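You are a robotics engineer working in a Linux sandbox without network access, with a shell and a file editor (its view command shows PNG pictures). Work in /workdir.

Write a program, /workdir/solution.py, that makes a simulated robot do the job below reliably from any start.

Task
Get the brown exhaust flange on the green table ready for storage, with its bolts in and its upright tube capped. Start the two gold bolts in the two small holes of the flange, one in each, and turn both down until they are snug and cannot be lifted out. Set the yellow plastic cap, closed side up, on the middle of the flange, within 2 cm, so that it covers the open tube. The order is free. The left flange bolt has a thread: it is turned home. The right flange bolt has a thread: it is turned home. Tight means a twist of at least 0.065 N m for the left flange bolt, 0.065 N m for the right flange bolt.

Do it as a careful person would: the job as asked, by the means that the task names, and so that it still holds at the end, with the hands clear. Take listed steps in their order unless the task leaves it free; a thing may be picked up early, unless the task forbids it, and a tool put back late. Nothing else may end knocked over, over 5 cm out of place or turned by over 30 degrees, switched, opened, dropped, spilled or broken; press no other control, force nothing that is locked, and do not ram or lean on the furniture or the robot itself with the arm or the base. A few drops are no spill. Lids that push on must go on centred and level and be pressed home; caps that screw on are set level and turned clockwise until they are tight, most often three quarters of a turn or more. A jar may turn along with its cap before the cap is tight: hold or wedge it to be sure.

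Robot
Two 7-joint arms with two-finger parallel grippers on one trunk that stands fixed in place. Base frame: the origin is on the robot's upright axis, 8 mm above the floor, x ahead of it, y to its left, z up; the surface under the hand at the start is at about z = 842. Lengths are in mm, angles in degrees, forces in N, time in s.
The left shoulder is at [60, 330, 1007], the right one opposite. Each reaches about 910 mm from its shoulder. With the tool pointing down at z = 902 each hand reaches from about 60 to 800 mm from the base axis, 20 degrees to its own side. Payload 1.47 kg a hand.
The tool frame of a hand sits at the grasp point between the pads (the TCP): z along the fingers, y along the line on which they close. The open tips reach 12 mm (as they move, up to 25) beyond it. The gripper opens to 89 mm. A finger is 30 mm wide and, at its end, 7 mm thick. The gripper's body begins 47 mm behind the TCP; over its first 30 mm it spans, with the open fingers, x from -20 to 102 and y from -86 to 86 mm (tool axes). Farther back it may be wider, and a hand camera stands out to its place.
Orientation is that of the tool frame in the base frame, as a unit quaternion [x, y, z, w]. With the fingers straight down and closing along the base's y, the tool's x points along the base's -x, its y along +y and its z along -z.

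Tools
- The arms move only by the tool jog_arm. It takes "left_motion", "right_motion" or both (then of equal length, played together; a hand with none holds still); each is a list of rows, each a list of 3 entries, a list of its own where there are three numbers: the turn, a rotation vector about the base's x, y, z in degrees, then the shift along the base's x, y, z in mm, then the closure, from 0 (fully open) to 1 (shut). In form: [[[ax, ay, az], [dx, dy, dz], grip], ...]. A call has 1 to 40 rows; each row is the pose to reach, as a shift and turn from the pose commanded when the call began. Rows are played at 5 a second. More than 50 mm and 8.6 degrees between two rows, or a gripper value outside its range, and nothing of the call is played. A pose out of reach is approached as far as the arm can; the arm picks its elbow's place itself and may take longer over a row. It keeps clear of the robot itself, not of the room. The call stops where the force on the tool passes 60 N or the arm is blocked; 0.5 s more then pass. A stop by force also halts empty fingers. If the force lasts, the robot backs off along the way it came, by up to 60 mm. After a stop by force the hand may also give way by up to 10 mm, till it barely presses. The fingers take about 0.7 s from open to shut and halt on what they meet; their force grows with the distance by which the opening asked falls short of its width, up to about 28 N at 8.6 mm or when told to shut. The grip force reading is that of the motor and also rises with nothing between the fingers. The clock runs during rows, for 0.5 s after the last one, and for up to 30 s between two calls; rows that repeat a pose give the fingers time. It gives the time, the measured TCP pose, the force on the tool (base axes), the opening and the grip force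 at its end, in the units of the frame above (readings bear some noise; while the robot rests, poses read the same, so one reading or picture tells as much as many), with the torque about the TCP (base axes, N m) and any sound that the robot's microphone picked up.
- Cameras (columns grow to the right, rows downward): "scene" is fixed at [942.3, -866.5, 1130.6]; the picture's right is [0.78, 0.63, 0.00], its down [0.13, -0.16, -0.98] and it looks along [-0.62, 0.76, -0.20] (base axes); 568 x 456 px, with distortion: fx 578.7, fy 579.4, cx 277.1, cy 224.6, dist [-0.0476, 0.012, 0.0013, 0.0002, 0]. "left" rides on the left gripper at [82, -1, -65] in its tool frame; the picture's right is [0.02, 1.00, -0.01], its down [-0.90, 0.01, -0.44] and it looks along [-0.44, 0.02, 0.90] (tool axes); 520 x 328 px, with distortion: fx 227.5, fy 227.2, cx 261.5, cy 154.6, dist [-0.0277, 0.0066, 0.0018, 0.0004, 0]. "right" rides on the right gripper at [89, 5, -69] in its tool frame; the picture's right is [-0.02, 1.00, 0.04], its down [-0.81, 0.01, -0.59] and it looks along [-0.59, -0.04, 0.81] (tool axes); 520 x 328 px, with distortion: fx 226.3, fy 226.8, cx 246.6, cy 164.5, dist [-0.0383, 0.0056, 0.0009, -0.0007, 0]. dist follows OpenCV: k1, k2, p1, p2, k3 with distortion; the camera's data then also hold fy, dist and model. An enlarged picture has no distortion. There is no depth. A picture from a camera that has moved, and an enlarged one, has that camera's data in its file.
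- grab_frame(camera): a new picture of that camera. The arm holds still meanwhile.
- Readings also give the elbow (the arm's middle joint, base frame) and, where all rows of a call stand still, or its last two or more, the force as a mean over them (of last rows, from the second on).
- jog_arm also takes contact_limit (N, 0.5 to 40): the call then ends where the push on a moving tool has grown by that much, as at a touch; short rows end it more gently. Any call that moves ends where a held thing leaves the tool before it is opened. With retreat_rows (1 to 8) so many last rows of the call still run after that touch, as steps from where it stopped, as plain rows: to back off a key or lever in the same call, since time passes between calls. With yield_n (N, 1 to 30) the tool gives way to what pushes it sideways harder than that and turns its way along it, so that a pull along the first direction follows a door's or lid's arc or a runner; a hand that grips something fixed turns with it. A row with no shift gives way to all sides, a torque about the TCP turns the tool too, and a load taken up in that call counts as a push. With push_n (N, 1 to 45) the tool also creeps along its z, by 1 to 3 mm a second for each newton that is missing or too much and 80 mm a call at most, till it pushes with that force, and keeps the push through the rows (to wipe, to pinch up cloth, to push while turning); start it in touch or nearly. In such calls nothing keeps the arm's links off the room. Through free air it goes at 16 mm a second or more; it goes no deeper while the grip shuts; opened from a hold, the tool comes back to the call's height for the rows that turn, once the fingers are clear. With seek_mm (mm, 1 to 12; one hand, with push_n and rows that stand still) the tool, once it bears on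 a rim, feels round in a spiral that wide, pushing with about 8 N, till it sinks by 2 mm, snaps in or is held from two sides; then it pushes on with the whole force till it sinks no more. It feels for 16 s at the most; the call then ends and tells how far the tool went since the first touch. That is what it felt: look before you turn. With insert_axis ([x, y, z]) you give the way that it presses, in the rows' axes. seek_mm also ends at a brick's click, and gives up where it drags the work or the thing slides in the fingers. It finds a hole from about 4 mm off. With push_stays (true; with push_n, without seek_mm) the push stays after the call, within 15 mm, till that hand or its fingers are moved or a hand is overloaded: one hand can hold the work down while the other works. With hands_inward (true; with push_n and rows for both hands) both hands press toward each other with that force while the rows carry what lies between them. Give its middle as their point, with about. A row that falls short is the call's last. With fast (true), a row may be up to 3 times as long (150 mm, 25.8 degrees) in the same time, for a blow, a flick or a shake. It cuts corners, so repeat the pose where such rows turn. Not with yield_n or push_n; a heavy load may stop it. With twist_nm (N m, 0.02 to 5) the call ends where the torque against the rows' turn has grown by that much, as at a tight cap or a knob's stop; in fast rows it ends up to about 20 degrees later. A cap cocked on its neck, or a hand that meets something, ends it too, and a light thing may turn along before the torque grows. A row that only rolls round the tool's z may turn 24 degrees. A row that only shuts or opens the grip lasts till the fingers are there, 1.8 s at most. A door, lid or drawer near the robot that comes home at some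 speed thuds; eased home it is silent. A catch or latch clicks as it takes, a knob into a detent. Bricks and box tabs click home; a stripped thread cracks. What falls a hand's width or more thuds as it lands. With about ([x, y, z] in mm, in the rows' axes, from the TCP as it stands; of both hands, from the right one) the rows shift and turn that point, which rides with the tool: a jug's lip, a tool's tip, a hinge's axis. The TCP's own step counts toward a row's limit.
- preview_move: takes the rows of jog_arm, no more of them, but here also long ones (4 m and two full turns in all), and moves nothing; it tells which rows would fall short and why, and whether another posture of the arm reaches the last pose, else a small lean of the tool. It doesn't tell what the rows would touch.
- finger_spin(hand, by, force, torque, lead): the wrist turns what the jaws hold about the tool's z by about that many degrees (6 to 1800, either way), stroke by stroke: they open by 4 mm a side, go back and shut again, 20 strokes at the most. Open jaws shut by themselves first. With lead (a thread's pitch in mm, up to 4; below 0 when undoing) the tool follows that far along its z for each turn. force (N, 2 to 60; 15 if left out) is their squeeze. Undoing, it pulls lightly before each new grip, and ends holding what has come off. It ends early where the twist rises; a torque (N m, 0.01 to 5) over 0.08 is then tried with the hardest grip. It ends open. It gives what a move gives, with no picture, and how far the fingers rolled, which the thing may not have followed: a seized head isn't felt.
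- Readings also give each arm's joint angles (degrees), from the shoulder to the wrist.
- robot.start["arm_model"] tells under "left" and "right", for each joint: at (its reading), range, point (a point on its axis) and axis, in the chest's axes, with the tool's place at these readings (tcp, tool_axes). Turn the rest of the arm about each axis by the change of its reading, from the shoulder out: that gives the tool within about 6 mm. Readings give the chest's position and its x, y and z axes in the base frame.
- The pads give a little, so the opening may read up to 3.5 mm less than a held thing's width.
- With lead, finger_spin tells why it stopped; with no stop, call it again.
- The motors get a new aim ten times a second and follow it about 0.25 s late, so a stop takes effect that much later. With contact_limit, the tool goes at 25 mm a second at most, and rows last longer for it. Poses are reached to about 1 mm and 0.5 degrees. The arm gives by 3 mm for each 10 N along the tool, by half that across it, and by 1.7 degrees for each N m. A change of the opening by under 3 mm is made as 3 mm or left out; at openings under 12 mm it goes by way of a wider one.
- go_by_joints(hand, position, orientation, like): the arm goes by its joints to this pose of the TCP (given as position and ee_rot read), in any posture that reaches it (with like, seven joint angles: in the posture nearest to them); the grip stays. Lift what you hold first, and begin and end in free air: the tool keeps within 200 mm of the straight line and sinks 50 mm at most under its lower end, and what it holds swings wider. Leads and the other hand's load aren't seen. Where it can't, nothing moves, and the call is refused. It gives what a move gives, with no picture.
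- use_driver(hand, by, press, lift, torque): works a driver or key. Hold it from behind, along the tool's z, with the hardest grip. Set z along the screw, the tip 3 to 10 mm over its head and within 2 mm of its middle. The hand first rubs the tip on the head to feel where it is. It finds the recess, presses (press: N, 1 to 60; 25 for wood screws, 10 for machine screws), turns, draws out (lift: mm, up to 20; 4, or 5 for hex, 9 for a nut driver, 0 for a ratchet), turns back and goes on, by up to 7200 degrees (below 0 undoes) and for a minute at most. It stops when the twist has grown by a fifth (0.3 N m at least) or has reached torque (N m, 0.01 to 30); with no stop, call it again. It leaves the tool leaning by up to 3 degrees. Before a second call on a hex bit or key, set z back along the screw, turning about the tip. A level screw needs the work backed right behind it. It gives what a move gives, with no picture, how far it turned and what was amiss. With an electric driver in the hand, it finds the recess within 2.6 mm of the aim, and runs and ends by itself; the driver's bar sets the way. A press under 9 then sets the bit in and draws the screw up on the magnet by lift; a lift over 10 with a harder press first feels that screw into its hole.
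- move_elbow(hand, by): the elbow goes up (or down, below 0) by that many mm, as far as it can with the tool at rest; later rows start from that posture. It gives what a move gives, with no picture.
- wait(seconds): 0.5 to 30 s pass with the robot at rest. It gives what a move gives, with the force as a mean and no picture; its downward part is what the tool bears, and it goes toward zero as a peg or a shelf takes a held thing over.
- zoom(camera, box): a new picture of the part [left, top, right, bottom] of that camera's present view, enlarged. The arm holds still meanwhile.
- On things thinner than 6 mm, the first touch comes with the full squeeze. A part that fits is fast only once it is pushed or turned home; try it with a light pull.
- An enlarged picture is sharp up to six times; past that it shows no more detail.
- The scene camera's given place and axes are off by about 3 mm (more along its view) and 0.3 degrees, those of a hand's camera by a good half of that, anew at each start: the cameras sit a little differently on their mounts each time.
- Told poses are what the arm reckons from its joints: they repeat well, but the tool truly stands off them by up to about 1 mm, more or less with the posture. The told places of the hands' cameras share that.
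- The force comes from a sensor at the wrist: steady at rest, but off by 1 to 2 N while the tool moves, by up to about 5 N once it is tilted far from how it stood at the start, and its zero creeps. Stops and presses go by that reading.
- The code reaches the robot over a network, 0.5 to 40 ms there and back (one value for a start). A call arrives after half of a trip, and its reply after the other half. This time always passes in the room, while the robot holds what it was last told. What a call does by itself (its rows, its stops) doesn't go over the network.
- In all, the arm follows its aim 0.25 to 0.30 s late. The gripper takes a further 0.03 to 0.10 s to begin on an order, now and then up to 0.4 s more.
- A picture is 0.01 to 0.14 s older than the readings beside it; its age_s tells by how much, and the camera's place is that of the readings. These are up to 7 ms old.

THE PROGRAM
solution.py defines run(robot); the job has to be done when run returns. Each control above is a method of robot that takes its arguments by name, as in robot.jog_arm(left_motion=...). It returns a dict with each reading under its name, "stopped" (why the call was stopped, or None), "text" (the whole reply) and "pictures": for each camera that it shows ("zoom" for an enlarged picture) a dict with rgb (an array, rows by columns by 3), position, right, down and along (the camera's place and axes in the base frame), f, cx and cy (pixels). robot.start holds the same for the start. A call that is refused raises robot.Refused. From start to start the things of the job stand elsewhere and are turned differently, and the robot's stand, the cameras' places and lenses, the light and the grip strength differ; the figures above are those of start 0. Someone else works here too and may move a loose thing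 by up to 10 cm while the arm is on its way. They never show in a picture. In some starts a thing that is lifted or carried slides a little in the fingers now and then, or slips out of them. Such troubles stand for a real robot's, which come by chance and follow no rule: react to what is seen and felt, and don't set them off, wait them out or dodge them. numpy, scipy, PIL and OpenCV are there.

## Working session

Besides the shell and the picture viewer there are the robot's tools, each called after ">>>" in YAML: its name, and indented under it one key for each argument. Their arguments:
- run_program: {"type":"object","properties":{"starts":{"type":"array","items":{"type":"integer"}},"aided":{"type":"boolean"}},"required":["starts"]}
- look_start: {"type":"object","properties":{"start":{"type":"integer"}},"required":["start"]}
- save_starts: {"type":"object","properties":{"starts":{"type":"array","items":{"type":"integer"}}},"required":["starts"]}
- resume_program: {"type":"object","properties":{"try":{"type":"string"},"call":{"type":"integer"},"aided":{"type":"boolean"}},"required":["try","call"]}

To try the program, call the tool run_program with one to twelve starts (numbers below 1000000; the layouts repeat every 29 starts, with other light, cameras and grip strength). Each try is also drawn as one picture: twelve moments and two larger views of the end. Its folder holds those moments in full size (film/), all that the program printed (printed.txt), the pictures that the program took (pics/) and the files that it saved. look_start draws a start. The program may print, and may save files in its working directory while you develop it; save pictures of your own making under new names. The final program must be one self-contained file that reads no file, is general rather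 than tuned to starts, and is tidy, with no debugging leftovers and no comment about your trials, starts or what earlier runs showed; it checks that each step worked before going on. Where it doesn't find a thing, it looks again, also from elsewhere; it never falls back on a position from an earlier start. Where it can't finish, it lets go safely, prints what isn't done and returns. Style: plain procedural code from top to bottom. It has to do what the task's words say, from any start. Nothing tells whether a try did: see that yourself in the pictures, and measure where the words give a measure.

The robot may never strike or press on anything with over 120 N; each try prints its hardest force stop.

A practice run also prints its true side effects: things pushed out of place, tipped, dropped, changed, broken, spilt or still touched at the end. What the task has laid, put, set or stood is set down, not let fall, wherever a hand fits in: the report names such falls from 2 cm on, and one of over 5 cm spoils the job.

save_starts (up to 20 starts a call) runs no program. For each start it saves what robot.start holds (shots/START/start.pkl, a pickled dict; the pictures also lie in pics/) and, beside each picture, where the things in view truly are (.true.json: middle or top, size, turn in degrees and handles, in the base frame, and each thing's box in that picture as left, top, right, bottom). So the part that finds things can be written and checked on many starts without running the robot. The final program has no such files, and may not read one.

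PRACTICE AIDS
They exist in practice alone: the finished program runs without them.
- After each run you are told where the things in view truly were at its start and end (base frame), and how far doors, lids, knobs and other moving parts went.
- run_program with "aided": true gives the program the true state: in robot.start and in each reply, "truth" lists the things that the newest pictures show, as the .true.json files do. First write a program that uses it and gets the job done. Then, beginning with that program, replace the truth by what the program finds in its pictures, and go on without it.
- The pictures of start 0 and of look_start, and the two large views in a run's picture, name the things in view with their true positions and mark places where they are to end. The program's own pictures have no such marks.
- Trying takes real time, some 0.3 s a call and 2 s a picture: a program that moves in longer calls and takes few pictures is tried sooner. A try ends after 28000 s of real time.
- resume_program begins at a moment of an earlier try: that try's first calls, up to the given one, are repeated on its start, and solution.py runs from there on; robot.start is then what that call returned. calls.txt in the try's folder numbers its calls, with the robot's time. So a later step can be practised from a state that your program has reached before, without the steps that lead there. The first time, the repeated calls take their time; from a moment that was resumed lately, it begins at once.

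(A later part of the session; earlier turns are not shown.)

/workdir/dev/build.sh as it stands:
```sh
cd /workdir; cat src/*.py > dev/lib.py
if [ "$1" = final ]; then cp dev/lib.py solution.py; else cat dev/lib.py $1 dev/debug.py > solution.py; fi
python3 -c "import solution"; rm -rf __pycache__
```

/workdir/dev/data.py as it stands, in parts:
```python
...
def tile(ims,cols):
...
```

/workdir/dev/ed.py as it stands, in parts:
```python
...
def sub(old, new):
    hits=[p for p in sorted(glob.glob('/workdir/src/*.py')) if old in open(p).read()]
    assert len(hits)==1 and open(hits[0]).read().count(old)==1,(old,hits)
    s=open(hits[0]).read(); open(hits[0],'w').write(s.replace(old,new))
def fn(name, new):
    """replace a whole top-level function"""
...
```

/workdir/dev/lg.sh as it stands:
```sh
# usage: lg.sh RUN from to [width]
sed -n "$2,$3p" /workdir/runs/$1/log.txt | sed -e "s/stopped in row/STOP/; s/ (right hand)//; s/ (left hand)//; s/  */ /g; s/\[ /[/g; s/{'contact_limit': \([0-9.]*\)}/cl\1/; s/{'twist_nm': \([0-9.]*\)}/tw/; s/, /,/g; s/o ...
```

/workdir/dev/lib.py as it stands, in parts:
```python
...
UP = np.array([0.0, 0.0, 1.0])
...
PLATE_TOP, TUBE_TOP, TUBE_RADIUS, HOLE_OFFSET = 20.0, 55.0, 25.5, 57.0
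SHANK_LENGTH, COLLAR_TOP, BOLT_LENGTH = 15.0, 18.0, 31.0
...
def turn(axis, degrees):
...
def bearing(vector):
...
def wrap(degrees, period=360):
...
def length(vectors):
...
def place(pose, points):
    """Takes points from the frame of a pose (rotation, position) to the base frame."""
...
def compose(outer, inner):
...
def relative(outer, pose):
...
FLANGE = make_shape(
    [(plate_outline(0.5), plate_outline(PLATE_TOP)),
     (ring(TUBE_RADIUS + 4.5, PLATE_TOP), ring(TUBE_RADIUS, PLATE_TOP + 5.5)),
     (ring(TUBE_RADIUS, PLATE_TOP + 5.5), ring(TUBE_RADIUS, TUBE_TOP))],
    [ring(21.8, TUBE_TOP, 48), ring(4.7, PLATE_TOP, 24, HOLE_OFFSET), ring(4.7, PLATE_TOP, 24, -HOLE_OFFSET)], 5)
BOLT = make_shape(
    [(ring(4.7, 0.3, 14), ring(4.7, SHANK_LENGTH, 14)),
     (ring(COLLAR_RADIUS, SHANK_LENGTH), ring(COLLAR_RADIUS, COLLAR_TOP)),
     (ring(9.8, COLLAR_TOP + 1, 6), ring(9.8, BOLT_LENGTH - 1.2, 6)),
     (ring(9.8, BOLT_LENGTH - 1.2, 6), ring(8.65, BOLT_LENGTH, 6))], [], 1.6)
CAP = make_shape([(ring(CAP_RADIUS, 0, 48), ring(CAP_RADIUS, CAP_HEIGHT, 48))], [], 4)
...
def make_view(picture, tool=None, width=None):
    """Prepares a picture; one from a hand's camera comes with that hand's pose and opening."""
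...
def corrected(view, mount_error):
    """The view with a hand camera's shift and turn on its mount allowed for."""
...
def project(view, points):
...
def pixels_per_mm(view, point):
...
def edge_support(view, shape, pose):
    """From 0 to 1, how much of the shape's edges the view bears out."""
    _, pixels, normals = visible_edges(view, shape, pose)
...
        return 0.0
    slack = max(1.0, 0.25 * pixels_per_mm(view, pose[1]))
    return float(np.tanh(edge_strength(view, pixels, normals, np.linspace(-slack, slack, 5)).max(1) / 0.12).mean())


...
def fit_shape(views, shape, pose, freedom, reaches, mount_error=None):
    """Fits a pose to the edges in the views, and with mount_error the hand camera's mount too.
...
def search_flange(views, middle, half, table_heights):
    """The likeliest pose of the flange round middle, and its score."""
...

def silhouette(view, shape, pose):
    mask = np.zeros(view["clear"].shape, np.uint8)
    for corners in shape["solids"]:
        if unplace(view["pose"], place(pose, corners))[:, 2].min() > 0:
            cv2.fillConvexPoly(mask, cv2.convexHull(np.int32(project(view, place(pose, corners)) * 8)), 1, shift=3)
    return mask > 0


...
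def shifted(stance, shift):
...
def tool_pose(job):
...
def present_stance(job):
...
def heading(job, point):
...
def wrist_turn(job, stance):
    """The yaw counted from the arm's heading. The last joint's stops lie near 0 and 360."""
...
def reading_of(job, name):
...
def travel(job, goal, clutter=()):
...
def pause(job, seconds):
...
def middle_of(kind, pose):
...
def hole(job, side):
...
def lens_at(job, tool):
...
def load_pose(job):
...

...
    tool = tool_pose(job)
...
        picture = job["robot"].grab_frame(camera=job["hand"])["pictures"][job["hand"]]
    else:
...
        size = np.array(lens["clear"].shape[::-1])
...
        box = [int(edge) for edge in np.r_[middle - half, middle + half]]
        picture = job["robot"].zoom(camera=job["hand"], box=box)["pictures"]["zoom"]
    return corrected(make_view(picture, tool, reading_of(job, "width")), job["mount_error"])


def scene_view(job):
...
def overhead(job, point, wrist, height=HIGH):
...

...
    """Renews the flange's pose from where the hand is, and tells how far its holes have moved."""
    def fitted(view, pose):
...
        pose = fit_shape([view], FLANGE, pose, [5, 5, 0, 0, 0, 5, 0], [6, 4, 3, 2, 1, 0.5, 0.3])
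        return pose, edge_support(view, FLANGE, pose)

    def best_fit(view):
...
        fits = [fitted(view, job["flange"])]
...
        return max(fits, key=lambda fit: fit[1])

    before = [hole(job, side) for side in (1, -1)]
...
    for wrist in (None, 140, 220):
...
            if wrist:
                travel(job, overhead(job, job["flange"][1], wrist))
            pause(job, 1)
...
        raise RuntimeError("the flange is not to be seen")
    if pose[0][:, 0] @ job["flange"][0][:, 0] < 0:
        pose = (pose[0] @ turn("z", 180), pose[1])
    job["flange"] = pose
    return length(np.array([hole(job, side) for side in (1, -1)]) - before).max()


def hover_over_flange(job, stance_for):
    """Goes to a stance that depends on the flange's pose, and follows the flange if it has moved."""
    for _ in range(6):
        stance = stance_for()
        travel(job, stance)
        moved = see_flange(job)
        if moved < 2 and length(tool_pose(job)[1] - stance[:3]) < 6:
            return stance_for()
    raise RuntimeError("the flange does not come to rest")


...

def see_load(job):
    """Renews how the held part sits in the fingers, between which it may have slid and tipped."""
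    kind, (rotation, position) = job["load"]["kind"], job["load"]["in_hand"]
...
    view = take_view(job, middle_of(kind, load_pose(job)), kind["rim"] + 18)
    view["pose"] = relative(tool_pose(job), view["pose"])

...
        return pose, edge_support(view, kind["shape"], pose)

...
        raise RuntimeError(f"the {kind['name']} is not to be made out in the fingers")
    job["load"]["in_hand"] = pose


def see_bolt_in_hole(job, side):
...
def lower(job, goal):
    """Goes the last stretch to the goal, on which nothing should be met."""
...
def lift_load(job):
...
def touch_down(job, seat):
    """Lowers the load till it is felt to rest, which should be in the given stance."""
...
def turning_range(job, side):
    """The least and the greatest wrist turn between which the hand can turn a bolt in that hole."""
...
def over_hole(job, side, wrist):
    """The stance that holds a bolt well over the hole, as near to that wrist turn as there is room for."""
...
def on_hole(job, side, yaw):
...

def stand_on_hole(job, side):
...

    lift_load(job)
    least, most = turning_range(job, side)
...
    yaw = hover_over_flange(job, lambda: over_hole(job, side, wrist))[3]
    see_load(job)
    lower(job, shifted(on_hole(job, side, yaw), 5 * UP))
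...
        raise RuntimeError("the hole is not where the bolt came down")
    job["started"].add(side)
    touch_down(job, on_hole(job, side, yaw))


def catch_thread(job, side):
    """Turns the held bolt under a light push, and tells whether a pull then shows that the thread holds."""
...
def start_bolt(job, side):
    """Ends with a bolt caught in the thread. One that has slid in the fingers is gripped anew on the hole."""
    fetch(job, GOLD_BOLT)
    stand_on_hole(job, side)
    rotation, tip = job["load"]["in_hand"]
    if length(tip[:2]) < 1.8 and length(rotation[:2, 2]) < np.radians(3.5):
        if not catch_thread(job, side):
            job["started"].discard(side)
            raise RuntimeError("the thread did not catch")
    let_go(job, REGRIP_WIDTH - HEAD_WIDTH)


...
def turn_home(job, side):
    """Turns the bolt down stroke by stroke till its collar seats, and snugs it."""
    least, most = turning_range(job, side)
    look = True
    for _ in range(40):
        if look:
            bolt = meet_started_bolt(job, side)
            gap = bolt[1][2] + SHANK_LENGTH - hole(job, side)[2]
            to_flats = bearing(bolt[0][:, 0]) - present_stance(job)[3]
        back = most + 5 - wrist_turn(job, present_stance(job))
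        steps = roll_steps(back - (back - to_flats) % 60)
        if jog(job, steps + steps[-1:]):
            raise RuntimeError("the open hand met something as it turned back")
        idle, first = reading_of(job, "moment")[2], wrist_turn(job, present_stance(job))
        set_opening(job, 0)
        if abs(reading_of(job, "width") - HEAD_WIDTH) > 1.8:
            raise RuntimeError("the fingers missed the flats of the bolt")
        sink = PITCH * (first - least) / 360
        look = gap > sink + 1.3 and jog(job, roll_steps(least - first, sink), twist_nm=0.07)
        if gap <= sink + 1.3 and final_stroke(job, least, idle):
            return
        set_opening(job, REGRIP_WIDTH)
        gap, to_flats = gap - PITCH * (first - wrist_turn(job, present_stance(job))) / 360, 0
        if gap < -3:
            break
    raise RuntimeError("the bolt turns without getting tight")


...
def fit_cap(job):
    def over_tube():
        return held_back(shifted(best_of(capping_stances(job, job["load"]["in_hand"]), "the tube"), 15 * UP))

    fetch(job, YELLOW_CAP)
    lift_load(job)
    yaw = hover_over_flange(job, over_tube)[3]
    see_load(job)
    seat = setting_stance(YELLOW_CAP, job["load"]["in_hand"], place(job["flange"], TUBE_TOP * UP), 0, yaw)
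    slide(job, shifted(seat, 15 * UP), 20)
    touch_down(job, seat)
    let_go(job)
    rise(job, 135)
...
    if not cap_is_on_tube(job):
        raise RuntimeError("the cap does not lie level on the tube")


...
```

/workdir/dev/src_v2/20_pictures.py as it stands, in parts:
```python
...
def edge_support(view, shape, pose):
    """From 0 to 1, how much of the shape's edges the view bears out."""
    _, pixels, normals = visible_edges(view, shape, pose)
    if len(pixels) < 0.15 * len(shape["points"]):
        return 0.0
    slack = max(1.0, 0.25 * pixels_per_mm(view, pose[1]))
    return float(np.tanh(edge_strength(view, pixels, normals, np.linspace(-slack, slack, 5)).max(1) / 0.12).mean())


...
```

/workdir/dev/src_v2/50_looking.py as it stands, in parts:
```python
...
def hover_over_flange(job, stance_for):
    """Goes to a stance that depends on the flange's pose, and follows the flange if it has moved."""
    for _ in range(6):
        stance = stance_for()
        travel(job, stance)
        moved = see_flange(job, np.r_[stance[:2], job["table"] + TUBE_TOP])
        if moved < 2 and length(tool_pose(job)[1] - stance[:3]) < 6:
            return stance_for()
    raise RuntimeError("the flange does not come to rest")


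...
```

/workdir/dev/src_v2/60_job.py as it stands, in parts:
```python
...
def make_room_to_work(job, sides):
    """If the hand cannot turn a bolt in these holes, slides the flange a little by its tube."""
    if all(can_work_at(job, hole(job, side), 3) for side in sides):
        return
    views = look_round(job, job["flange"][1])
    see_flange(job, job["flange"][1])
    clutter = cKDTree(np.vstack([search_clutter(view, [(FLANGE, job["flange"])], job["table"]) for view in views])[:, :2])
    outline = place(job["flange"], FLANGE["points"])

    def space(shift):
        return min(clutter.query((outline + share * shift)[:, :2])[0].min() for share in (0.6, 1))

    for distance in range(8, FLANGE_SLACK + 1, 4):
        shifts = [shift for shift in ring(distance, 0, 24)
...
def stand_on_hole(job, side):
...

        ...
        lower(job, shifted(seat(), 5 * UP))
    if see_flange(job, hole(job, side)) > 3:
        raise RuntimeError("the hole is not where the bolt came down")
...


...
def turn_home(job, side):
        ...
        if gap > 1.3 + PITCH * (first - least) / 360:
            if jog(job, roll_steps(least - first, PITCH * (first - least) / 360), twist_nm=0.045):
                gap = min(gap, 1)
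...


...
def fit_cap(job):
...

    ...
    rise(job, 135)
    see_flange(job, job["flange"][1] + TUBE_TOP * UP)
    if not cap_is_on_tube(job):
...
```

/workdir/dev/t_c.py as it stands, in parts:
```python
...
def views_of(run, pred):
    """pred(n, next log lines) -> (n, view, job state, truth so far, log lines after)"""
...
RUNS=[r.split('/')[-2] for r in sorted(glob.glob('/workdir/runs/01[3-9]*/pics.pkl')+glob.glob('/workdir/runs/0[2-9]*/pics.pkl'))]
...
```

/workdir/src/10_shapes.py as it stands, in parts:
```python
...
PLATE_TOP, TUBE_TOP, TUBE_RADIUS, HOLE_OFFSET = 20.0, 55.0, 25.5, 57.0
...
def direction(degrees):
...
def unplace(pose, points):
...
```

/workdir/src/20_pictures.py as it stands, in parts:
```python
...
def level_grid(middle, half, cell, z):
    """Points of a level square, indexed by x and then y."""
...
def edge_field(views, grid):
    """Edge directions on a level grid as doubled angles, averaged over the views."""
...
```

View /workdir/dev/v.png

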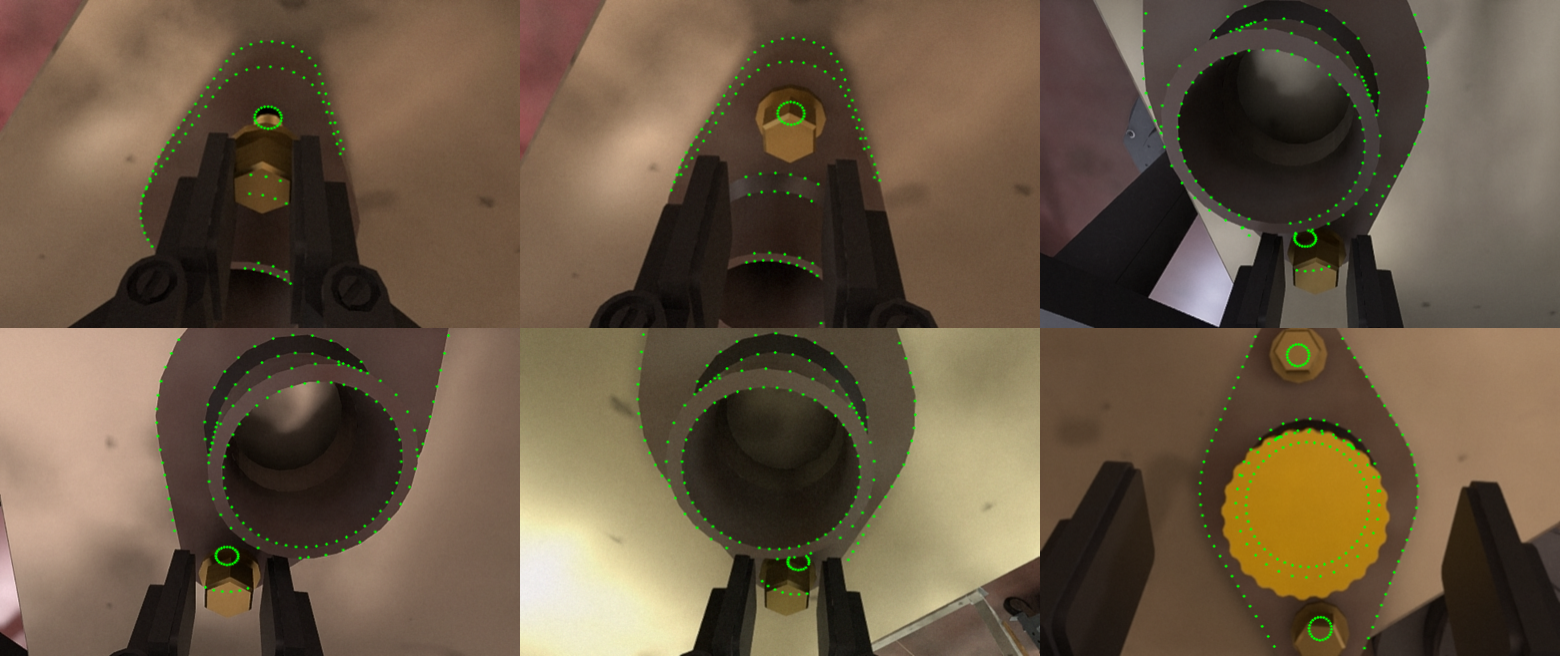

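```bash
cd /workdir && cd dev && python3 - <<'E'
from ed import *
import re,glob
fn('take_view','''
def take_view(job, points=None, margin=0):
    """A picture from the working hand's camera: all of it, or enlarged to some points and a margin round them."""
    tool = tool_pose(job)
    if points is None:
        picture = job["robot"].grab_frame(camera=job["hand"])["pictures"][job["hand"]]
    else:
        lens, points = lens_at(job, tool), np.atleast_2d(points)
        size = np.array(lens["clear"].shape[::-1])
        pixels = project(lens, points).clip(0, size)
        half = np.ptp(pixels, axis=0) / 2 + max(margin * pixels_per_mm(lens, points.mean(0)), 26)
        half = min((half / size).max(), 0.5) * size
        middle = np.clip((pixels.min(0) + pixels.max(0)) / 2, half, size - half)
        box = [int(edge) for edge in np.r_[middle - half, middle + half]]
        picture = job["robot"].zoom(camera=job["hand"], box=box)["pictures"]["zoom"]
    return corrected(make_view(picture, tool, reading_of(job, "width")), job["mount_error"])
''')
fn('see_flange','''
def see_flange(job, capped=False):
    """Renews the flange's pose from where the hand is, and tells how far its holes have moved."""
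    def fitted(view, pose):
        covers = [(BOLT, compose(pose, (np.eye(3), [side * HOLE_OFFSET, 0, PLATE_TOP - depth])))
                  for side in job["started"] for depth in (0, SHANK_LENGTH / 2, SHANK_LENGTH)]
        covers += [(CAP, compose(pose, (np.eye(3), TUBE_TOP * UP)))] if capped else []
        covers += [(job["load"]["kind"]["shape"], load_pose(job))] if job["load"] else []
        for cover in covers:
            view = dict(view, clear=view["clear"] * ~ndimage.binary_dilation(silhouette(view, *cover), iterations=5))
        pose = fit_shape([view], FLANGE, pose, [5, 5, 0, 0, 0, 5, 0], [6, 4, 3, 2, 1, 0.5, 0.3])
        return pose, edge_support(view, FLANGE, pose)

    def best_fit(view):
        rotation, position = job["flange"]
        fits = [fitted(view, job["flange"])]
        if fits[0][1] < 0.8:
            guesses = [(turn("z", yaw) @ rotation, position) for yaw in (-12, -6, 6)]
            guesses.append(search_flange([view], position, 180, [job["table"]])[0] or job["flange"])
            fits += [fit for fit in (fitted(view, guess) for guess in guesses) if fit[1] > fits[0][1] + 0.02]
        return max(fits, key=lambda fit: fit[1])

    before = [hole(job, side) for side in (1, -1)]
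    pose, support = best_fit(take_view(job, place(job["flange"], FLANGE["points"]), 12))
    for wrist in (None, 140, 220):
        if support < 0.62:
            if wrist:
                travel(job, overhead(job, job["flange"][1], wrist))
            pause(job, 1)
            pose, support = best_fit(take_view(job))
    if support < 0.62:
        raise RuntimeError("the flange is not to be seen")
    if pose[0][:, 0] @ job["flange"][0][:, 0] < 0:
        pose = (pose[0] @ turn("z", 180), pose[1])
    job["flange"] = pose
    return length(np.array([hole(job, side) for side in (1, -1)]) - before).max()
''')
sub('see_flange(job, np.r_[stance[:2], job["table"] + TUBE_TOP])','see_flange(job)')
sub('see_flange(job, job["flange"][1] + TUBE_TOP * UP)','see_flange(job, capped=True)')
for p in glob.glob('/workdir/src/*.py'):
    s=open(p).read(); open(p,'w').write(s.replace('see_flange(job, hole(job, side))','see_flange(job)').replace('see_flange(job, job["flange"][1])','see_flange(job)'))
sub('if len(pixels) < 0.15 * len(shape["points"]):','if len(pixels) < min(0.15 * len(shape["points"]), 25):')
fn('see_load','''
def see_load(job):
    """Renews how the held part sits in the fingers, between which it may have slid and tipped."""
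    kind, (rotation, position) = job["load"]["kind"], job["load"]["in_hand"]
    middle, down = middle_of(kind, (rotation, position)), -tool_pose(job)[0][2]
    view = take_view(job, middle_of(kind, load_pose(job)), kind["rim"] + 18)
    view["pose"] = relative(tool_pose(job), view["pose"])

    def fitted(sag, aside, tip):
        pose = (turn("y", tip) @ rotation, middle + sag * down + [aside, 0, 0] + turn("y", tip) @ (position - middle))
        pose = fit_shape([view], kind["shape"], pose, [2, 0.5, 3, 1, 3, 1, 0], [1.5, 1, 0.6, 0.3, 0.2, 0.2])
        return pose, edge_support(view, kind["shape"], pose)

    fits = [fitted(sag, 0, 0) for sag in range(0, 9, 2)]
    if max(support for _, support in fits) < 0.75:
        fits += [fitted(sag, aside, tip) for sag in range(0, 10, 3) for aside in (-4, 0, 4) for tip in range(-24, 25, 12)]
    pose, support = max(fits, key=lambda fit: fit[1])
    if support < 0.55:
        raise RuntimeError(f"the {kind['name']} is not to be made out in the fingers")
    job["load"]["in_hand"] = pose
''')
fn('stand_on_hole','''
def stand_on_hole(job, side):
    """Brings the tip of the held bolt down on the hole, with the tube out of the camera's way and a stroke to spare."""
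    def awkwardness(wrist):
        from_tube = wrap(heading(job, hole(job, side)) + wrist - bearing(hole(job, -side) - hole(job, side)))
        return abs(wrist - wrist_turn(job, present_stance(job))) + 3 * max(55 - abs(from_tube), 0)

    lift_load(job)
    least, most = turning_range(job, side)
    wrist = min(range(min(least + 130, most), most + 1, 5), key=awkwardness)
    yaw = hover_over_flange(job, lambda: over_hole(job, side, wrist))[3]
    see_load(job)
    lower(job, shifted(on_hole(job, side, yaw), 5 * UP))
    if see_flange(job) > 3:
        raise RuntimeError("the hole is not where the bolt came down")
    job["started"].add(side)
    touch_down(job, on_hole(job, side, yaw))
''')
sub('twist_nm=0.045)','twist_nm=0.07)')
sub('''        if not catch_thread(job, side):
''','''        if not catch_thread(job, side):
            job["started"].discard(side)
''')
E
cd /workdir && sh dev/build.sh && python3 -c "
import sys; sys.path.insert(0,'dev')
from lib import *
print(len(FLANGE['points']),len(BOLT['points']),len(CAP['points']))"; N=$(grep -n "final_stroke" runs/015_start9/log.txt | head -1 | cut -d: -f1); sh dev/lg.sh 015_start9 $((N-16)) $((N+4)) 110
```

```text
728 432 288
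120 216.3 r38 {'push_n': 10,'twist_nm': 0.04} [723.9 -135.8 899.3 -196. 0.7] F [0.0,0.5,0.1] Mz -0.03 w 16.8 [
121 217.8 r5 {'push_n': 25} [726.8 -135.5 899.1 -196. 1.5] F [-4.1,-0.7,23.1] Mz -0.05 w 16.8 
122 219.0 r3 [727.5 -135.5 899. -198.5 1.5] F [-3.6,-0.7,22.6] Mz 0.05 w 16.8 
123 220.2 r3 [727.5 -135.5 899. -200.9 1.6] F [-1.9,-1.4,22.2] Mz 0.06 w 16.8 
124 221.3 r3 [727.5 -135.5 899. -203.3 1.7] F [-2.1,-1.5,22.1] Mz 0.07 w 16.8 
125 222.5 r3 [727.5 -135.5 899. -205.3 1.9] F [-1.9,-0.9,22.3] Mz 0.07 w 16.8 
126 223.7 r3 [727.4 -135.5 899. -208.2 1.7] F [-2.1,-0.8,22.5] Mz 0.07 w 16.8 
127 224.8 r3 [727.4 -135.5 899. -210.3 1.9] F [-1.8,-0.7,22.2] Mz 0.07 w 16.8 
128 226.0 r3 [728.4 -135.5 899.1 -212.7 1.9] F [-2.9,-2.0,23.4] Mz 0.12 w 16.8 
129 227.1 r3 [729. -135.8 899.2 -215. 1.8] F [-0.5,-0.9,21.7] Mz 0.13 w 16.8 
130 228.3 r3 [729. -135.9 899.2 -217.1 1.8] F [1.1,-0.5,21.4] Mz 0.22 w 17.3 
131 229.2 r2 [728.7 -136. 899.2 -217.3 1.7] F [3.3,0.3,13.3] Mz 0.11 w 17.3 
132 230.2 r2 [728.5 -135.9 898.9 -217.3 1.7] F [3.3,-0.4,9.2] Mz 0.09 w 17.3 
133 231.2 r2 [728.3 -135.9 898.9 -217.3 1.7] F [2.6,0.1,5.9] Mz 0.09 w 16.8 
134 232.1 r2 [727.5 -136.1 898.9 -217.3 1.6] F [2.4,0.1,3.9] Mz 0.07 w 16.8 
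135 233.5 r1 [727.5 -136.2 899. -217.3 1.6] F [0.4,0.1,-0.1] Mz 0.01 w 24.7 
> final_stroke 25 0.01 = True 
136 234.9 r3 [724.4 -136.1 932.6 -217.5 0.7] F [0.0,0.1,0.2] Mz -0.01 w 24.7 
137 zoom exhau[688,-177,875]y47t0 right[728,-136,868]y-37t0
> search_flange [689.5 -182.5 847.4] 180 (847.38) = (<[686.5 -176.5 847.4] y48.0 t0.0>,0.46) 
> see_flange [722.7 -136.1 867.4] = 12.72 <[688.3 -177.4 847.4] y46.2 t0.0> sup 0.84
```

>>> run_program:
  starts: [16,17,18,19,20,21,22]
  aided: true

```text
start 16: the program ran to its end; ended at 517 s after 319 calls; force stops 0; side effects: none; picture: runs/016_start16/film.png
truly, at the start (base frame, mm): exhaust flange middle [563.0, 256.0, 873.0], turned 178.0 degrees; reservoir cap middle [765.0, 68.0, 853.0], turned 121.0 degrees; bearing shell middle [495.0, 392.0, 855.0], turned 77.0 degrees; feeler gauge middle [684.0, 387.0, 850.0], turned 142.0 degrees; left flange bolt middle [563.0, 39.0, 861.0], turned 7.0 degrees; right flange bolt middle [724.0, 128.0, 861.0], turned 7.0 degrees; fourth spark plug middle [712.0, -57.0, 982.0], turned 92.0 degrees
truly, at the end (base frame, mm): exhaust flange middle [572.0, 254.0, 873.0], turned 173.0 degrees; reservoir cap middle [572.0, 255.0, 908.0], turned -179.0 degrees; left flange bolt middle [516.0, 262.0, 866.0], turned 48.0 degrees; right flange bolt middle [629.0, 247.0, 866.0], turned 47.0 degrees; bearing shell middle [495.0, 392.0, 855.0], turned 77.0 degrees; feeler gauge middle [684.0, 387.0, 850.0], turned 142.0 degrees; connecting rod middle [819.0, 269.0, 856.0], turned 75.0 degrees; fourth spark plug middle [712.0, -57.0, 982.0], turned 92.0 degrees; first spark plug middle [722.0, -333.0, 982.0], turned 92.0 degrees; second spark plug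 middle [719.0, -241.0, 982.0], turned 92.0 degrees; m-ten bolt middle [907.0, 107.0, 863.0], turned 53.0 degrees; cylinder head middle [677.0, -196.0, 908.0], turned 92.0 degrees; shop rag middle [790.0, 570.0, 846.0], its own corners [[921.0, 510.0, 846.0], [853.0, 696.0, 846.0], [666.0, 628.0, 846.0], [734.0, 443.0, 846.0]], 100% lying open; third spark plug middle [716.0, -149.0, 982.0], turned 92.0 degrees
done

start 17: the program ran to its end; ended at 457 s after 275 calls; force stops 0; side effects: none; picture: runs/016_start17/film.png
truly, at the start (base frame, mm): exhaust flange middle [648.0, -84.0, 876.0], turned -35.0 degrees; reservoir cap middle [723.0, -326.0, 857.0], turned 70.0 degrees; fourth spark plug middle [501.0, -428.0, 986.0], turned 44.0 degrees; third spark plug middle [436.0, -492.0, 986.0], turned 44.0 degrees; left flange bolt middle [475.0, -187.0, 864.0], turned -42.0 degrees; cylinder head middle [375.0, -496.0, 911.0], turned 44.0 degrees; second spark plug middle [370.0, -557.0, 986.0], turned 44.0 degrees; right flange bolt middle [649.0, -249.0, 864.0], turned -42.0 degrees; first spark plug middle [304.0, -621.0, 986.0], turned 44.0 degrees; feeler gauge middle [713.0, -14.0, 854.0], turned 136.0 degrees; bearing shell middle [740.0, 60.0, 858.0], turned 67.0 degrees
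truly, at the end (base frame, mm): exhaust flange middle [650.0, -85.0, 876.0], turned -34.0 degrees; reservoir cap middle [650.0, -85.0, 912.0], turned 100.0 degrees; right flange bolt middle [697.0, -116.0, 870.0], turned -30.0 degrees; left flange bolt middle [602.0, -53.0, 870.0], turned -33.0 degrees; feeler gauge middle [713.0, -14.0, 854.0], turned 136.0 degrees; bearing shell middle [740.0, 60.0, 858.0], turned 67.0 degrees; connecting rod middle [821.0, -153.0, 860.0], turned 68.0 degrees; fourth spark plug middle [501.0, -428.0, 986.0], turned 44.0 degrees; m-ten bolt middle [760.0, -404.0, 867.0], turned 71.0 degrees; m-ten bolt middle [724.0, -443.0, 867.0], turned 89.0 degrees; shop rag middle [1024.0, -6.0, 849.0], its own corners [[1066.0, -144.0, 849.0], [1160.0, 29.0, 850.0], [986.0, 125.0, 849.0], [892.0, -48.0, 850.0]], 100% lying open; m-ten bolt middle [811.0, -446.0, 867.0], turned 29.0 degrees
done

start 18: the program ran to its end; ended at 428 s after 264 calls; force stops 0; side effects: none; picture: runs/016_start18/film.png
truly, at the start (base frame, mm): exhaust flange middle [632.0, -148.0, 874.0], turned 125.0 degrees; reservoir cap middle [693.0, -477.0, 854.0], turned 96.0 degrees; fourth spark plug middle [503.0, -457.0, 984.0], turned 52.0 degrees; third spark plug middle [446.0, -529.0, 984.0], turned 52.0 degrees; second spark plug middle [389.0, -602.0, 984.0], turned 52.0 degrees; cylinder head middle [386.0, -541.0, 909.0], turned 52.0 degrees; left flange bolt middle [507.0, -244.0, 862.0], turned -47.0 degrees; first spark plug middle [332.0, -674.0, 984.0], turned 52.0 degrees
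truly, at the end (base frame, mm): exhaust flange middle [637.0, -147.0, 874.0], turned 121.0 degrees; reservoir cap middle [637.0, -147.0, 909.0], turned 119.0 degrees; right flange bolt middle [608.0, -98.0, 867.0], turned -32.0 degrees; left flange bolt middle [666.0, -196.0, 867.0], turned -47.0 degrees; feeler gauge middle [796.0, -155.0, 852.0], turned 151.0 degrees; bearing shell middle [778.0, -18.0, 856.0], turned 24.0 degrees; connecting rod middle [852.0, -329.0, 857.0], turned 35.0 degrees; fourth spark plug middle [503.0, -457.0, 984.0], turned 52.0 degrees; m-ten bolt middle [775.0, -483.0, 865.0], turned 2.0 degrees; third spark plug middle [446.0, -529.0, 984.0], turned 52.0 degrees; m-ten bolt middle [740.0, -529.0, 865.0], turned 51.0 degrees
done

start 19: the program ran to its end; ended at 478 s after 297 calls; force stops 0; side effects: none; picture: runs/016_start19/film.png
truly, at the start (base frame, mm): exhaust flange middle [531.0, -162.0, 874.0], turned -74.0 degrees; reservoir cap middle [622.0, -463.0, 854.0], turned 2.0 degrees; third spark plug middle [359.0, -519.0, 984.0], turned 29.0 degrees; fourth spark plug middle [439.0, -474.0, 984.0], turned 29.0 degrees; second spark plug middle [279.0, -564.0, 984.0], turned 29.0 degrees; cylinder head middle [300.0, -506.0, 909.0], turned 29.0 degrees; first spark plug middle [199.0, -609.0, 984.0], turned 29.0 degrees; left flange bolt middle [452.0, -237.0, 862.0], turned -46.0 degrees; right flange bolt middle [621.0, -310.0, 862.0], turned -46.0 degrees
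truly, at the end (base frame, mm): exhaust flange middle [535.0, -161.0, 874.0], turned -77.0 degrees; reservoir cap middle [534.0, -161.0, 909.0], turned 18.0 degrees; left flange bolt middle [522.0, -106.0, 867.0], turned -73.0 degrees; right flange bolt middle [547.0, -217.0, 867.0], turned -37.0 degrees; feeler gauge middle [753.0, -140.0, 852.0], turned 154.0 degrees; connecting rod middle [769.0, -226.0, 857.0], turned 12.0 degrees; fourth spark plug middle [439.0, -474.0, 984.0], turned 29.0 degrees; bearing shell middle [782.0, 7.0, 855.0], turned 30.0 degrees; third spark plug middle [359.0, -519.0, 984.0], turned 29.0 degrees; m-ten bolt middle [727.0, -476.0, 865.0], turned 5.0 degrees; m-ten bolt middle [678.0, -510.0, 865.0], turned 5.0 degrees; cylinder head middle [300.0, -506.0, 909.0], turned 29.0 degrees
far bolt: the fingers missed the flats of the bolt
cap: the cap is no longer where it was
done

start 20: the program ran to its end; ended at 364 s after 280 calls; force stops 0; side effects: none; picture: runs/016_start20/film.png
truly, at the start (base frame, mm): exhaust flange middle [549.0, -116.0, 881.0], turned 75.0 degrees; reservoir cap middle [630.0, -327.0, 861.0], turned -56.0 degrees; third spark plug middle [475.0, -506.0, 991.0], turned 59.0 degrees; fourth spark plug middle [522.0, -427.0, 991.0], turned 59.0 degrees; second spark plug middle [428.0, -585.0, 991.0], turned 59.0 degrees; cylinder head middle [417.0, -525.0, 916.0], turned 59.0 degrees; first spark plug middle [381.0, -664.0, 991.0], turned 59.0 degrees; left flange bolt middle [485.0, -213.0, 869.0], turned -40.0 degrees; bolt dish middle [654.0, -566.0, 863.0], turned 42.0 degrees; right flange bolt middle [660.0, -270.0, 869.0], turned -40.0 degrees; m-ten bolt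 middle [751.0, -457.0, 872.0], turned 69.0 degrees; bucket tappet middle [589.0, -744.0, 869.0], turned 61.0 degrees; m-ten bolt middle [784.0, -424.0, 872.0], turned 96.0 degrees; m-ten bolt middle [786.0, -508.0, 872.0], turned 72.0 degrees; tappet tray middle [517.0, -784.0, 864.0], turned 63.0 degrees; bucket tappet middle [570.0, -787.0, 869.0], turned 64.0 degrees
truly, at the end (base frame, mm): exhaust flange middle [548.0, -115.0, 881.0], turned 72.0 degrees; reservoir cap middle [549.0, -115.0, 916.0], turned -55.0 degrees; left flange bolt middle [566.0, -61.0, 874.0], turned -45.0 degrees; right flange bolt middle [660.0, -270.0, 869.0], turned -40.0 degrees; feeler gauge middle [729.0, -75.0, 859.0], turned 67.0 degrees; fourth spark plug middle [522.0, -427.0, 991.0], turned 59.0 degrees; connecting rod middle [842.0, -164.0, 864.0], turned 76.0 degrees; bearing shell middle [762.0, 139.0, 863.0], turned 24.0 degrees; third spark plug middle [475.0, -506.0, 991.0], turned 59.0 degrees; m-ten bolt middle [784.0, -424.0, 872.0], turned 96.0 degrees; m-ten bolt middle [751.0, -457.0, 872.0], turned 69.0 degrees
near bolt: the bolt is no longer where it was
near bolt: the bolt is no longer where it was
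near bolt: the bolt is no longer where it was
near bolt: the bolt is no longer where it was
near bolt: the bolt is no longer where it was
near bolt: the bolt is no longer where it was
near bolt: the bolt is no longer where it was
near bolt: the bolt is no longer where it was
near bolt: the bolt is no longer where it was
near bolt: the bolt is no longer where it was
near bolt: the bolt is no longer where it was
near bolt: the bolt is no longer where it was
not done: near bolt

start 21: the program ran to its end; ended at 330 s after 224 calls; force stops 0; side effects: none; picture: runs/016_start21/film.png
truly, at the start (base frame, mm): exhaust flange middle [110.0, 697.0, 880.0], turned 147.0 degrees; reservoir cap middle [341.0, 723.0, 861.0], turned -78.0 degrees; feeler gauge middle [13.0, 780.0, 859.0], turned -133.0 degrees; connecting rod middle [169.0, 820.0, 864.0], turned 129.0 degrees; right flange bolt middle [255.0, 711.0, 868.0], turned 48.0 degrees; bearing shell middle [-114.0, 783.0, 863.0], turned 130.0 degrees; left flange bolt middle [194.0, 537.0, 868.0], turned 48.0 degrees; fourth spark plug middle [351.0, 581.0, 990.0], turned 148.0 degrees; spanner middle [258.0, 955.0, 856.0], turned 124.0 degrees; m-ten bolt middle [405.0, 828.0, 871.0], turned 100.0 degrees; third spark plug middle [428.0, 532.0, 990.0], turned 148.0 degrees; shop rag middle [11.0, 1085.0, 854.0], its own corners [[149.0, 1127.0, 854.0], [-25.0, 1221.0, 854.0], [-120.0, 1047.0, 854.0], [53.0, 953.0, 854.0]], 100% lying open
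truly, at the end (base frame, mm): exhaust flange middle [110.0, 699.0, 880.0], turned 147.0 degrees; reservoir cap middle [111.0, 700.0, 916.0], turned -67.0 degrees; left flange bolt middle [158.0, 668.0, 874.0], turned 0.0 degrees; connecting rod middle [169.0, 820.0, 864.0], turned 129.0 degrees; feeler gauge middle [13.0, 780.0, 859.0], turned -133.0 degrees; right flange bolt middle [-29.0, 653.0, 865.0], turned 8.0 degrees; fourth spark plug middle [351.0, 581.0, 990.0], turned 148.0 degrees; bearing shell middle [-114.0, 783.0, 863.0], turned 130.0 degrees; third spark plug middle [428.0, 532.0, 990.0], turned 148.0 degrees; spanner middle [258.0, 955.0, 856.0], turned 124.0 degrees; m-ten bolt middle [405.0, 828.0, 871.0], turned 100.0 degrees; m-ten bolt middle [456.0, 796.0, 871.0], turned 122.0 degrees; m-ten bolt middle [444.0, 851.0, 871.0], turned 168.0 degrees; cylinder head middle [446.0, 473.0, 915.0], turned 148.0 degrees
far bolt: the bolt slipped out of the fingers
far bolt: the bolt lies where the fingers cannot take it
not done: far bolt

start 22: the program ran to its end; ended at 472 s after 272 calls; force stops 0; side effects: none; picture: runs/016_start22/film.png
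truly, at the start (base frame, mm): exhaust flange middle [680.0, -98.0, 883.0], turned 164.0 degrees; reservoir cap middle [679.0, -415.0, 863.0], turned 137.0 degrees; fourth spark plug middle [561.0, -359.0, 993.0], turned 59.0 degrees; third spark plug middle [514.0, -438.0, 993.0], turned 59.0 degrees; cylinder head middle [456.0, -457.0, 918.0], turned 59.0 degrees; second spark plug middle [467.0, -517.0, 993.0], turned 59.0 degrees; left flange bolt middle [572.0, -175.0, 871.0], turned -41.0 degrees; first spark plug middle [420.0, -597.0, 993.0], turned 59.0 degrees
truly, at the end (base frame, mm): exhaust flange middle [665.0, -114.0, 883.0], turned 162.0 degrees; reservoir cap middle [666.0, -113.0, 918.0], turned -148.0 degrees; right flange bolt middle [611.0, -97.0, 876.0], turned -29.0 degrees; left flange bolt middle [719.0, -132.0, 876.0], turned -20.0 degrees; fourth spark plug middle [561.0, -359.0, 993.0], turned 59.0 degrees; third spark plug middle [514.0, -438.0, 993.0], turned 59.0 degrees; feeler gauge middle [865.0, 40.0, 861.0], turned 60.0 degrees; connecting rod middle [949.0, -127.0, 866.0], turned 85.0 degrees; m-ten bolt middle [865.0, -378.0, 874.0], turned 2.0 degrees; bearing shell middle [821.0, 163.0, 865.0], turned 65.0 degrees; m-ten bolt middle [817.0, -425.0, 874.0], turned 83.0 degrees; cylinder head middle [456.0, -457.0, 918.0], turned 59.0 degrees; second spark plug middle [467.0, -517.0, 993.0], turned 59.0 degrees; m-ten bolt middle [911.0, -424.0, 874.0], turned 7.0 degrees
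done
```

```bash
cd /workdir && N=$(grep -n "no longer" runs/016_start20/log.txt | head -1 | cut -d: -f1); sh dev/lg.sh 016_start20 $((N-10)) $((N)) 130; echo; N=$(grep -n "slipped" runs/016_start21/log.txt | head -1 | cut -d: -f1); sh dev/lg.sh 016_start21 $((N-4)) $((N+34)) 130 | grep -v "grab_frame\| l8 \| l9 "; echo;  N=$(grep -n "missed the flats" runs/016_start19/log.txt | head -1 | cut -d: -f1); sh dev/lg.sh 016_start19 $((N-8)) $((N)) 110
```

```text
142 232.0 r5 [658.2 -269.5 1064.9 -189.2 -0.3] F [0.1,-0.1,-0.1] Mz 0.0 w 24.8 
143 zoom 
> match_patch . [30] [327] [7] = (<[660. -270.6 853.7] y19.6 t0.0>,0.93) 
144 234.5 r8 [659.8 -270.2 1064.4 -129.8 0.1] F [-0.3,-0.3,-0.1] Mz 0.0 w 32.8 
145 237.4 r8 [661.2 -270.3 930.5 -100.7 0.1] F [-0.2,-0.1,0.0] Mz 0.0 w 32.8 
146 zoom 
> match_patch . [30] [327] [7] = (<[660.2 -270.9 853.7] y19.6 t0.0>,0.93) 
147 239.4 r7 cl5 [660.2 -271.8 898.9 -100.2 0.2] F [-0.2,-0.2,0.1] Mz 0.01 w 32.8 
148 zoom 
> match_patch . [30] [327] [7] = (<[655.2 -281.1 885. ] y175.5 t180.0>,0.46) 
! take_hold RuntimeError('the bolt is no longer where it was')

> take_hold bolt <[255.2 710.5 852.9] y48.2 t0.0> [255.2 710.5 898.9 288.2 0. ] 17.00 [2040] = None 
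43 62.3 l3 [254.5 709.7 941.7 -71.4 -0.1] F [0.1,-0.2,-0.3] Mz 0.01 w 16.7 
44 65.4 l11 [71.4 621.5 941.7 -54.4 -0.2] F [0.2,0.4,-0.4] Mz 0.0 w 16.7 
45 67.7 l10 [64.1 706.9 942.5 -90.8 -0.1] F [-0.2,-0.2,0.3] Mz 0.01 w 5.3 ['STOP 10: the held thing left the tool; the commanded p
! fit_bolt RuntimeError('the bolt slipped out of the fingers')
46 69.0 l1 [64.1 707. 948. -90.8 -0.1] F [-0.4,-0.1,0.0] Mz 0.0 w 25.1 
47 70.5 wai l1 {'seconds': 1} [64.1 707. 947.9 -90.8 -0.1] F [-0.2,-0.1,0.0] Mz 0.0 w 25.1 
> make_room_to_work {1,-1} = None 
> put_back = None 
48 71.9 l4 [64.4 707.2 1063.7 -90.8 -0. ] F [-0.2,-0.3,-0.2] Mz 0.0 w 25.1 
50 73.4 l4 [-24.3 664.3 1063.3 -75.8 0.2] F [-0.2,-0.2,0.2] Mz 0.01 w 25.1 
51 zoom 
> match_patch . [30] [327] [7] = (<[-32.5 639.6 867.5] y-106.7 t99.0>,0.75) 
52 76.3 l11 [-27.9 652.3 1092.7 0.3 -0.1] F [-0.5,0.0,-0.2] Mz 0.0 w 25.1 
53 78.9 l10 [-32.6 639.7 1093.1 76.8 0. ] F [-0.5,0.0,0.1] Mz 0.0 w 25.1 
62 89.4 mov l1 {'hand': 'left','by': 29.00345760363666} [-32.5 639.4 1093.2 -163.4 -0. ] F [-0.5,-0.4,0.1] Mz 0.01 w 25.1 
> roomy_spots [6] [-32.5 639.6 867.5] [94466] = [12] 
! plan_rearranging LookupError('the bolt lies where the fingers cannot take it')
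! fit_bolt LookupError('the bolt lies where the fingers cannot take it')
> make_room_to_work {1,-1} = None 
> put_back = None 
67 zoom 
68 96.4 l6 [192.8 542.4 1062.5 87.5 -0.2] F [-0.6,-0.2,0.0] Mz 0.0 w 25.1 
69 zoom 
> match_patch . [30] [327] [7] = (<[193.9 537.4 852.9] y47.8 t0.0>,0.92) 
70 97.5 l2 [193.8 536.7 1094. 87.6 0.3] F [-0.3,0.0,0.3] Mz 0.0 w 25.1 

114 208.4 r2 [518.1 -107.3 895. 39.4 -0.9] F [2.3,1.2,4.7] Mz -0.01 w 16.8 
115 209.3 r2 [518. -107.3 895. 39.4 -0.8] F [1.5,1.4,3.5] Mz -0.01 w 16.8 
116 210.3 r2 [516.5 -107.9 895.4 39.4 -0.6] F [2.1,2.0,1.7] Mz 0.0 w 16.8 
117 211.2 r1 [515.6 -108.9 894.1 39.4 -0.2] F [0.0,0.6,0.4] Mz 0.01 w 24.8 
> final_stroke 25 -0.01 = False 
118 212.0 r1 [515.8 -108.8 894.2 39.4 -0.2] F [0.1,0.7,0.5] Mz 0.01 w 24.8 
119 215.6 r15 [515.6 -109.1 894.4 -20.4 -0.3] F [-0.2,0.6,1.4] Mz 0.0 w 24.8 
120 216.5 r1 [516.3 -108.2 895.6 -20.4 -0.4] F [0.0,1.4,4.2] Mz 0.0 w 18.9 
! fit_bolt RuntimeError('the fingers missed the flats of the bolt')
```

```bash
cd /workdir && cat > dev/t_f3.py <<'E'
from t_c import *
ims=[]
for r,k in (('016_start20',148),('016_start21',49),('016_start21',51),('016_start21',54),('016_start21',58),('016_start21',63)):
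    for n,v,j,T,L in views_of(r,lambda n,L:n==k):
        ims.append(cv2.resize(v['rgb'],(520,328)))
tile(ims,3)
E
python3 dev/t_f3.py; grep -o "right\[[^ ]* [^ ]* [^ ]*" runs/016_start21/log.txt | head -4
```

```text
right[255, 711, 868]y48t0
right[-29, 653, 865]y8t105
```

View /workdir/dev/v.png

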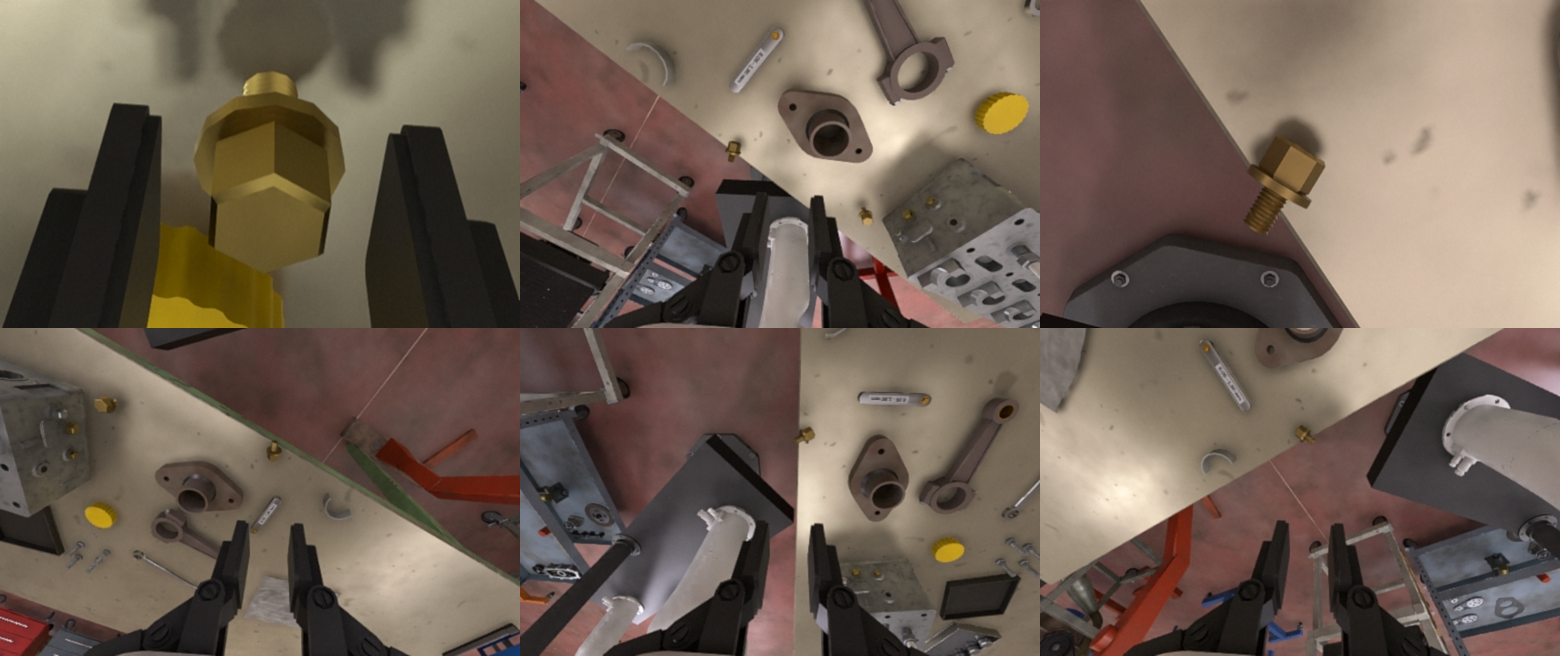

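```bash
cd /workdir && cd dev && python3 - <<'E'
from ed import *
sub('''def silhouette(view, shape, pose):''','''def search_table_edge(views, middle):
    """The table's near edge, as a pose on it whose x points inward: the longest straight line before middle."""
    cell = 3
    grid = level_grid(middle, 450, cell, middle[2])
    near = length(grid - middle) < 450
    field, offsets = edge_field(views, grid)[near], grid[near] - middle
    best = (None, -np.inf)
    for yaw in bearing(middle) + np.arange(-75, 75, 0.5):
        before = np.int32((-offsets @ direction(yaw)).clip(0, None) / cell)
        score = ndimage.uniform_filter1d(np.bincount(before, (field * np.exp(-2j * np.radians(yaw))).real), 2)
        score[:int(TUBE_RADIUS / cell)] = 0
        if score.max() > best[1]:
            best = ((turn("z", yaw), middle - score.argmax() * cell * direction(yaw)), score.max())
    return best[0]


def silhouette(view, shape, pose):''')
E
cd .. && sh dev/build.sh && cat > dev/t_e.py <<'E'
from t_c import *
seen=set(); ims=[]
for r in RUNS:
    s=r.split('start')[1]
    if s in seen: continue
    seen.add(s)
    V=views_of(r,lambda n,L:n<45); j=V[-1][2]
    S=[corrected(v,j['mount_error']) for n,v,*_ in V[:6]]
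    e=search_table_edge(S,j['flange'][1]); T=V[-1][3]
    print(s,round(wrap(bearing(e[0][:,0])-T['left']['yaw']),1),int(unplace(e,j['flange'][1])[0]),int(unplace(e,V[5][3]['left']['c'])[0]),end=' | ')
    v=min(S,key=lambda v:v['pose'][1]@e[0][:,0]); im=v['rgb'].copy()
    for u in project(v,place(e,[[0,y,0] for y in range(-400,400,25)])): cv2.circle(im,(int(u[0]),int(u[1])),4,(0,255,255),-1)
    ims.append(cv2.resize(im,(260,164)))
tile(ims,5)
E
python3 dev/t_e.py
```

```text
1 -0.3 95 66 | 2 -0.1 123 64 | 4 0.3 69 70 | 5 0.2 120 68 | 6 -101.9 102 64 | 8 0.4 69 68 | 10 0.3 102 68 | 11 -7.4 60 68 | 13 -0.1 62 68 | 9 0.3 165 69 | 14 0.5 102 69 | 15 0.4 113 66 | 16 -0.5 93 67 | 17 0.1 125 65 | 18 0.5 84 69 | 19 24.0 68 67 | 20 1.5 53 67 | 21 0.0 132 69 | 22 0.4 99 66 | 
```

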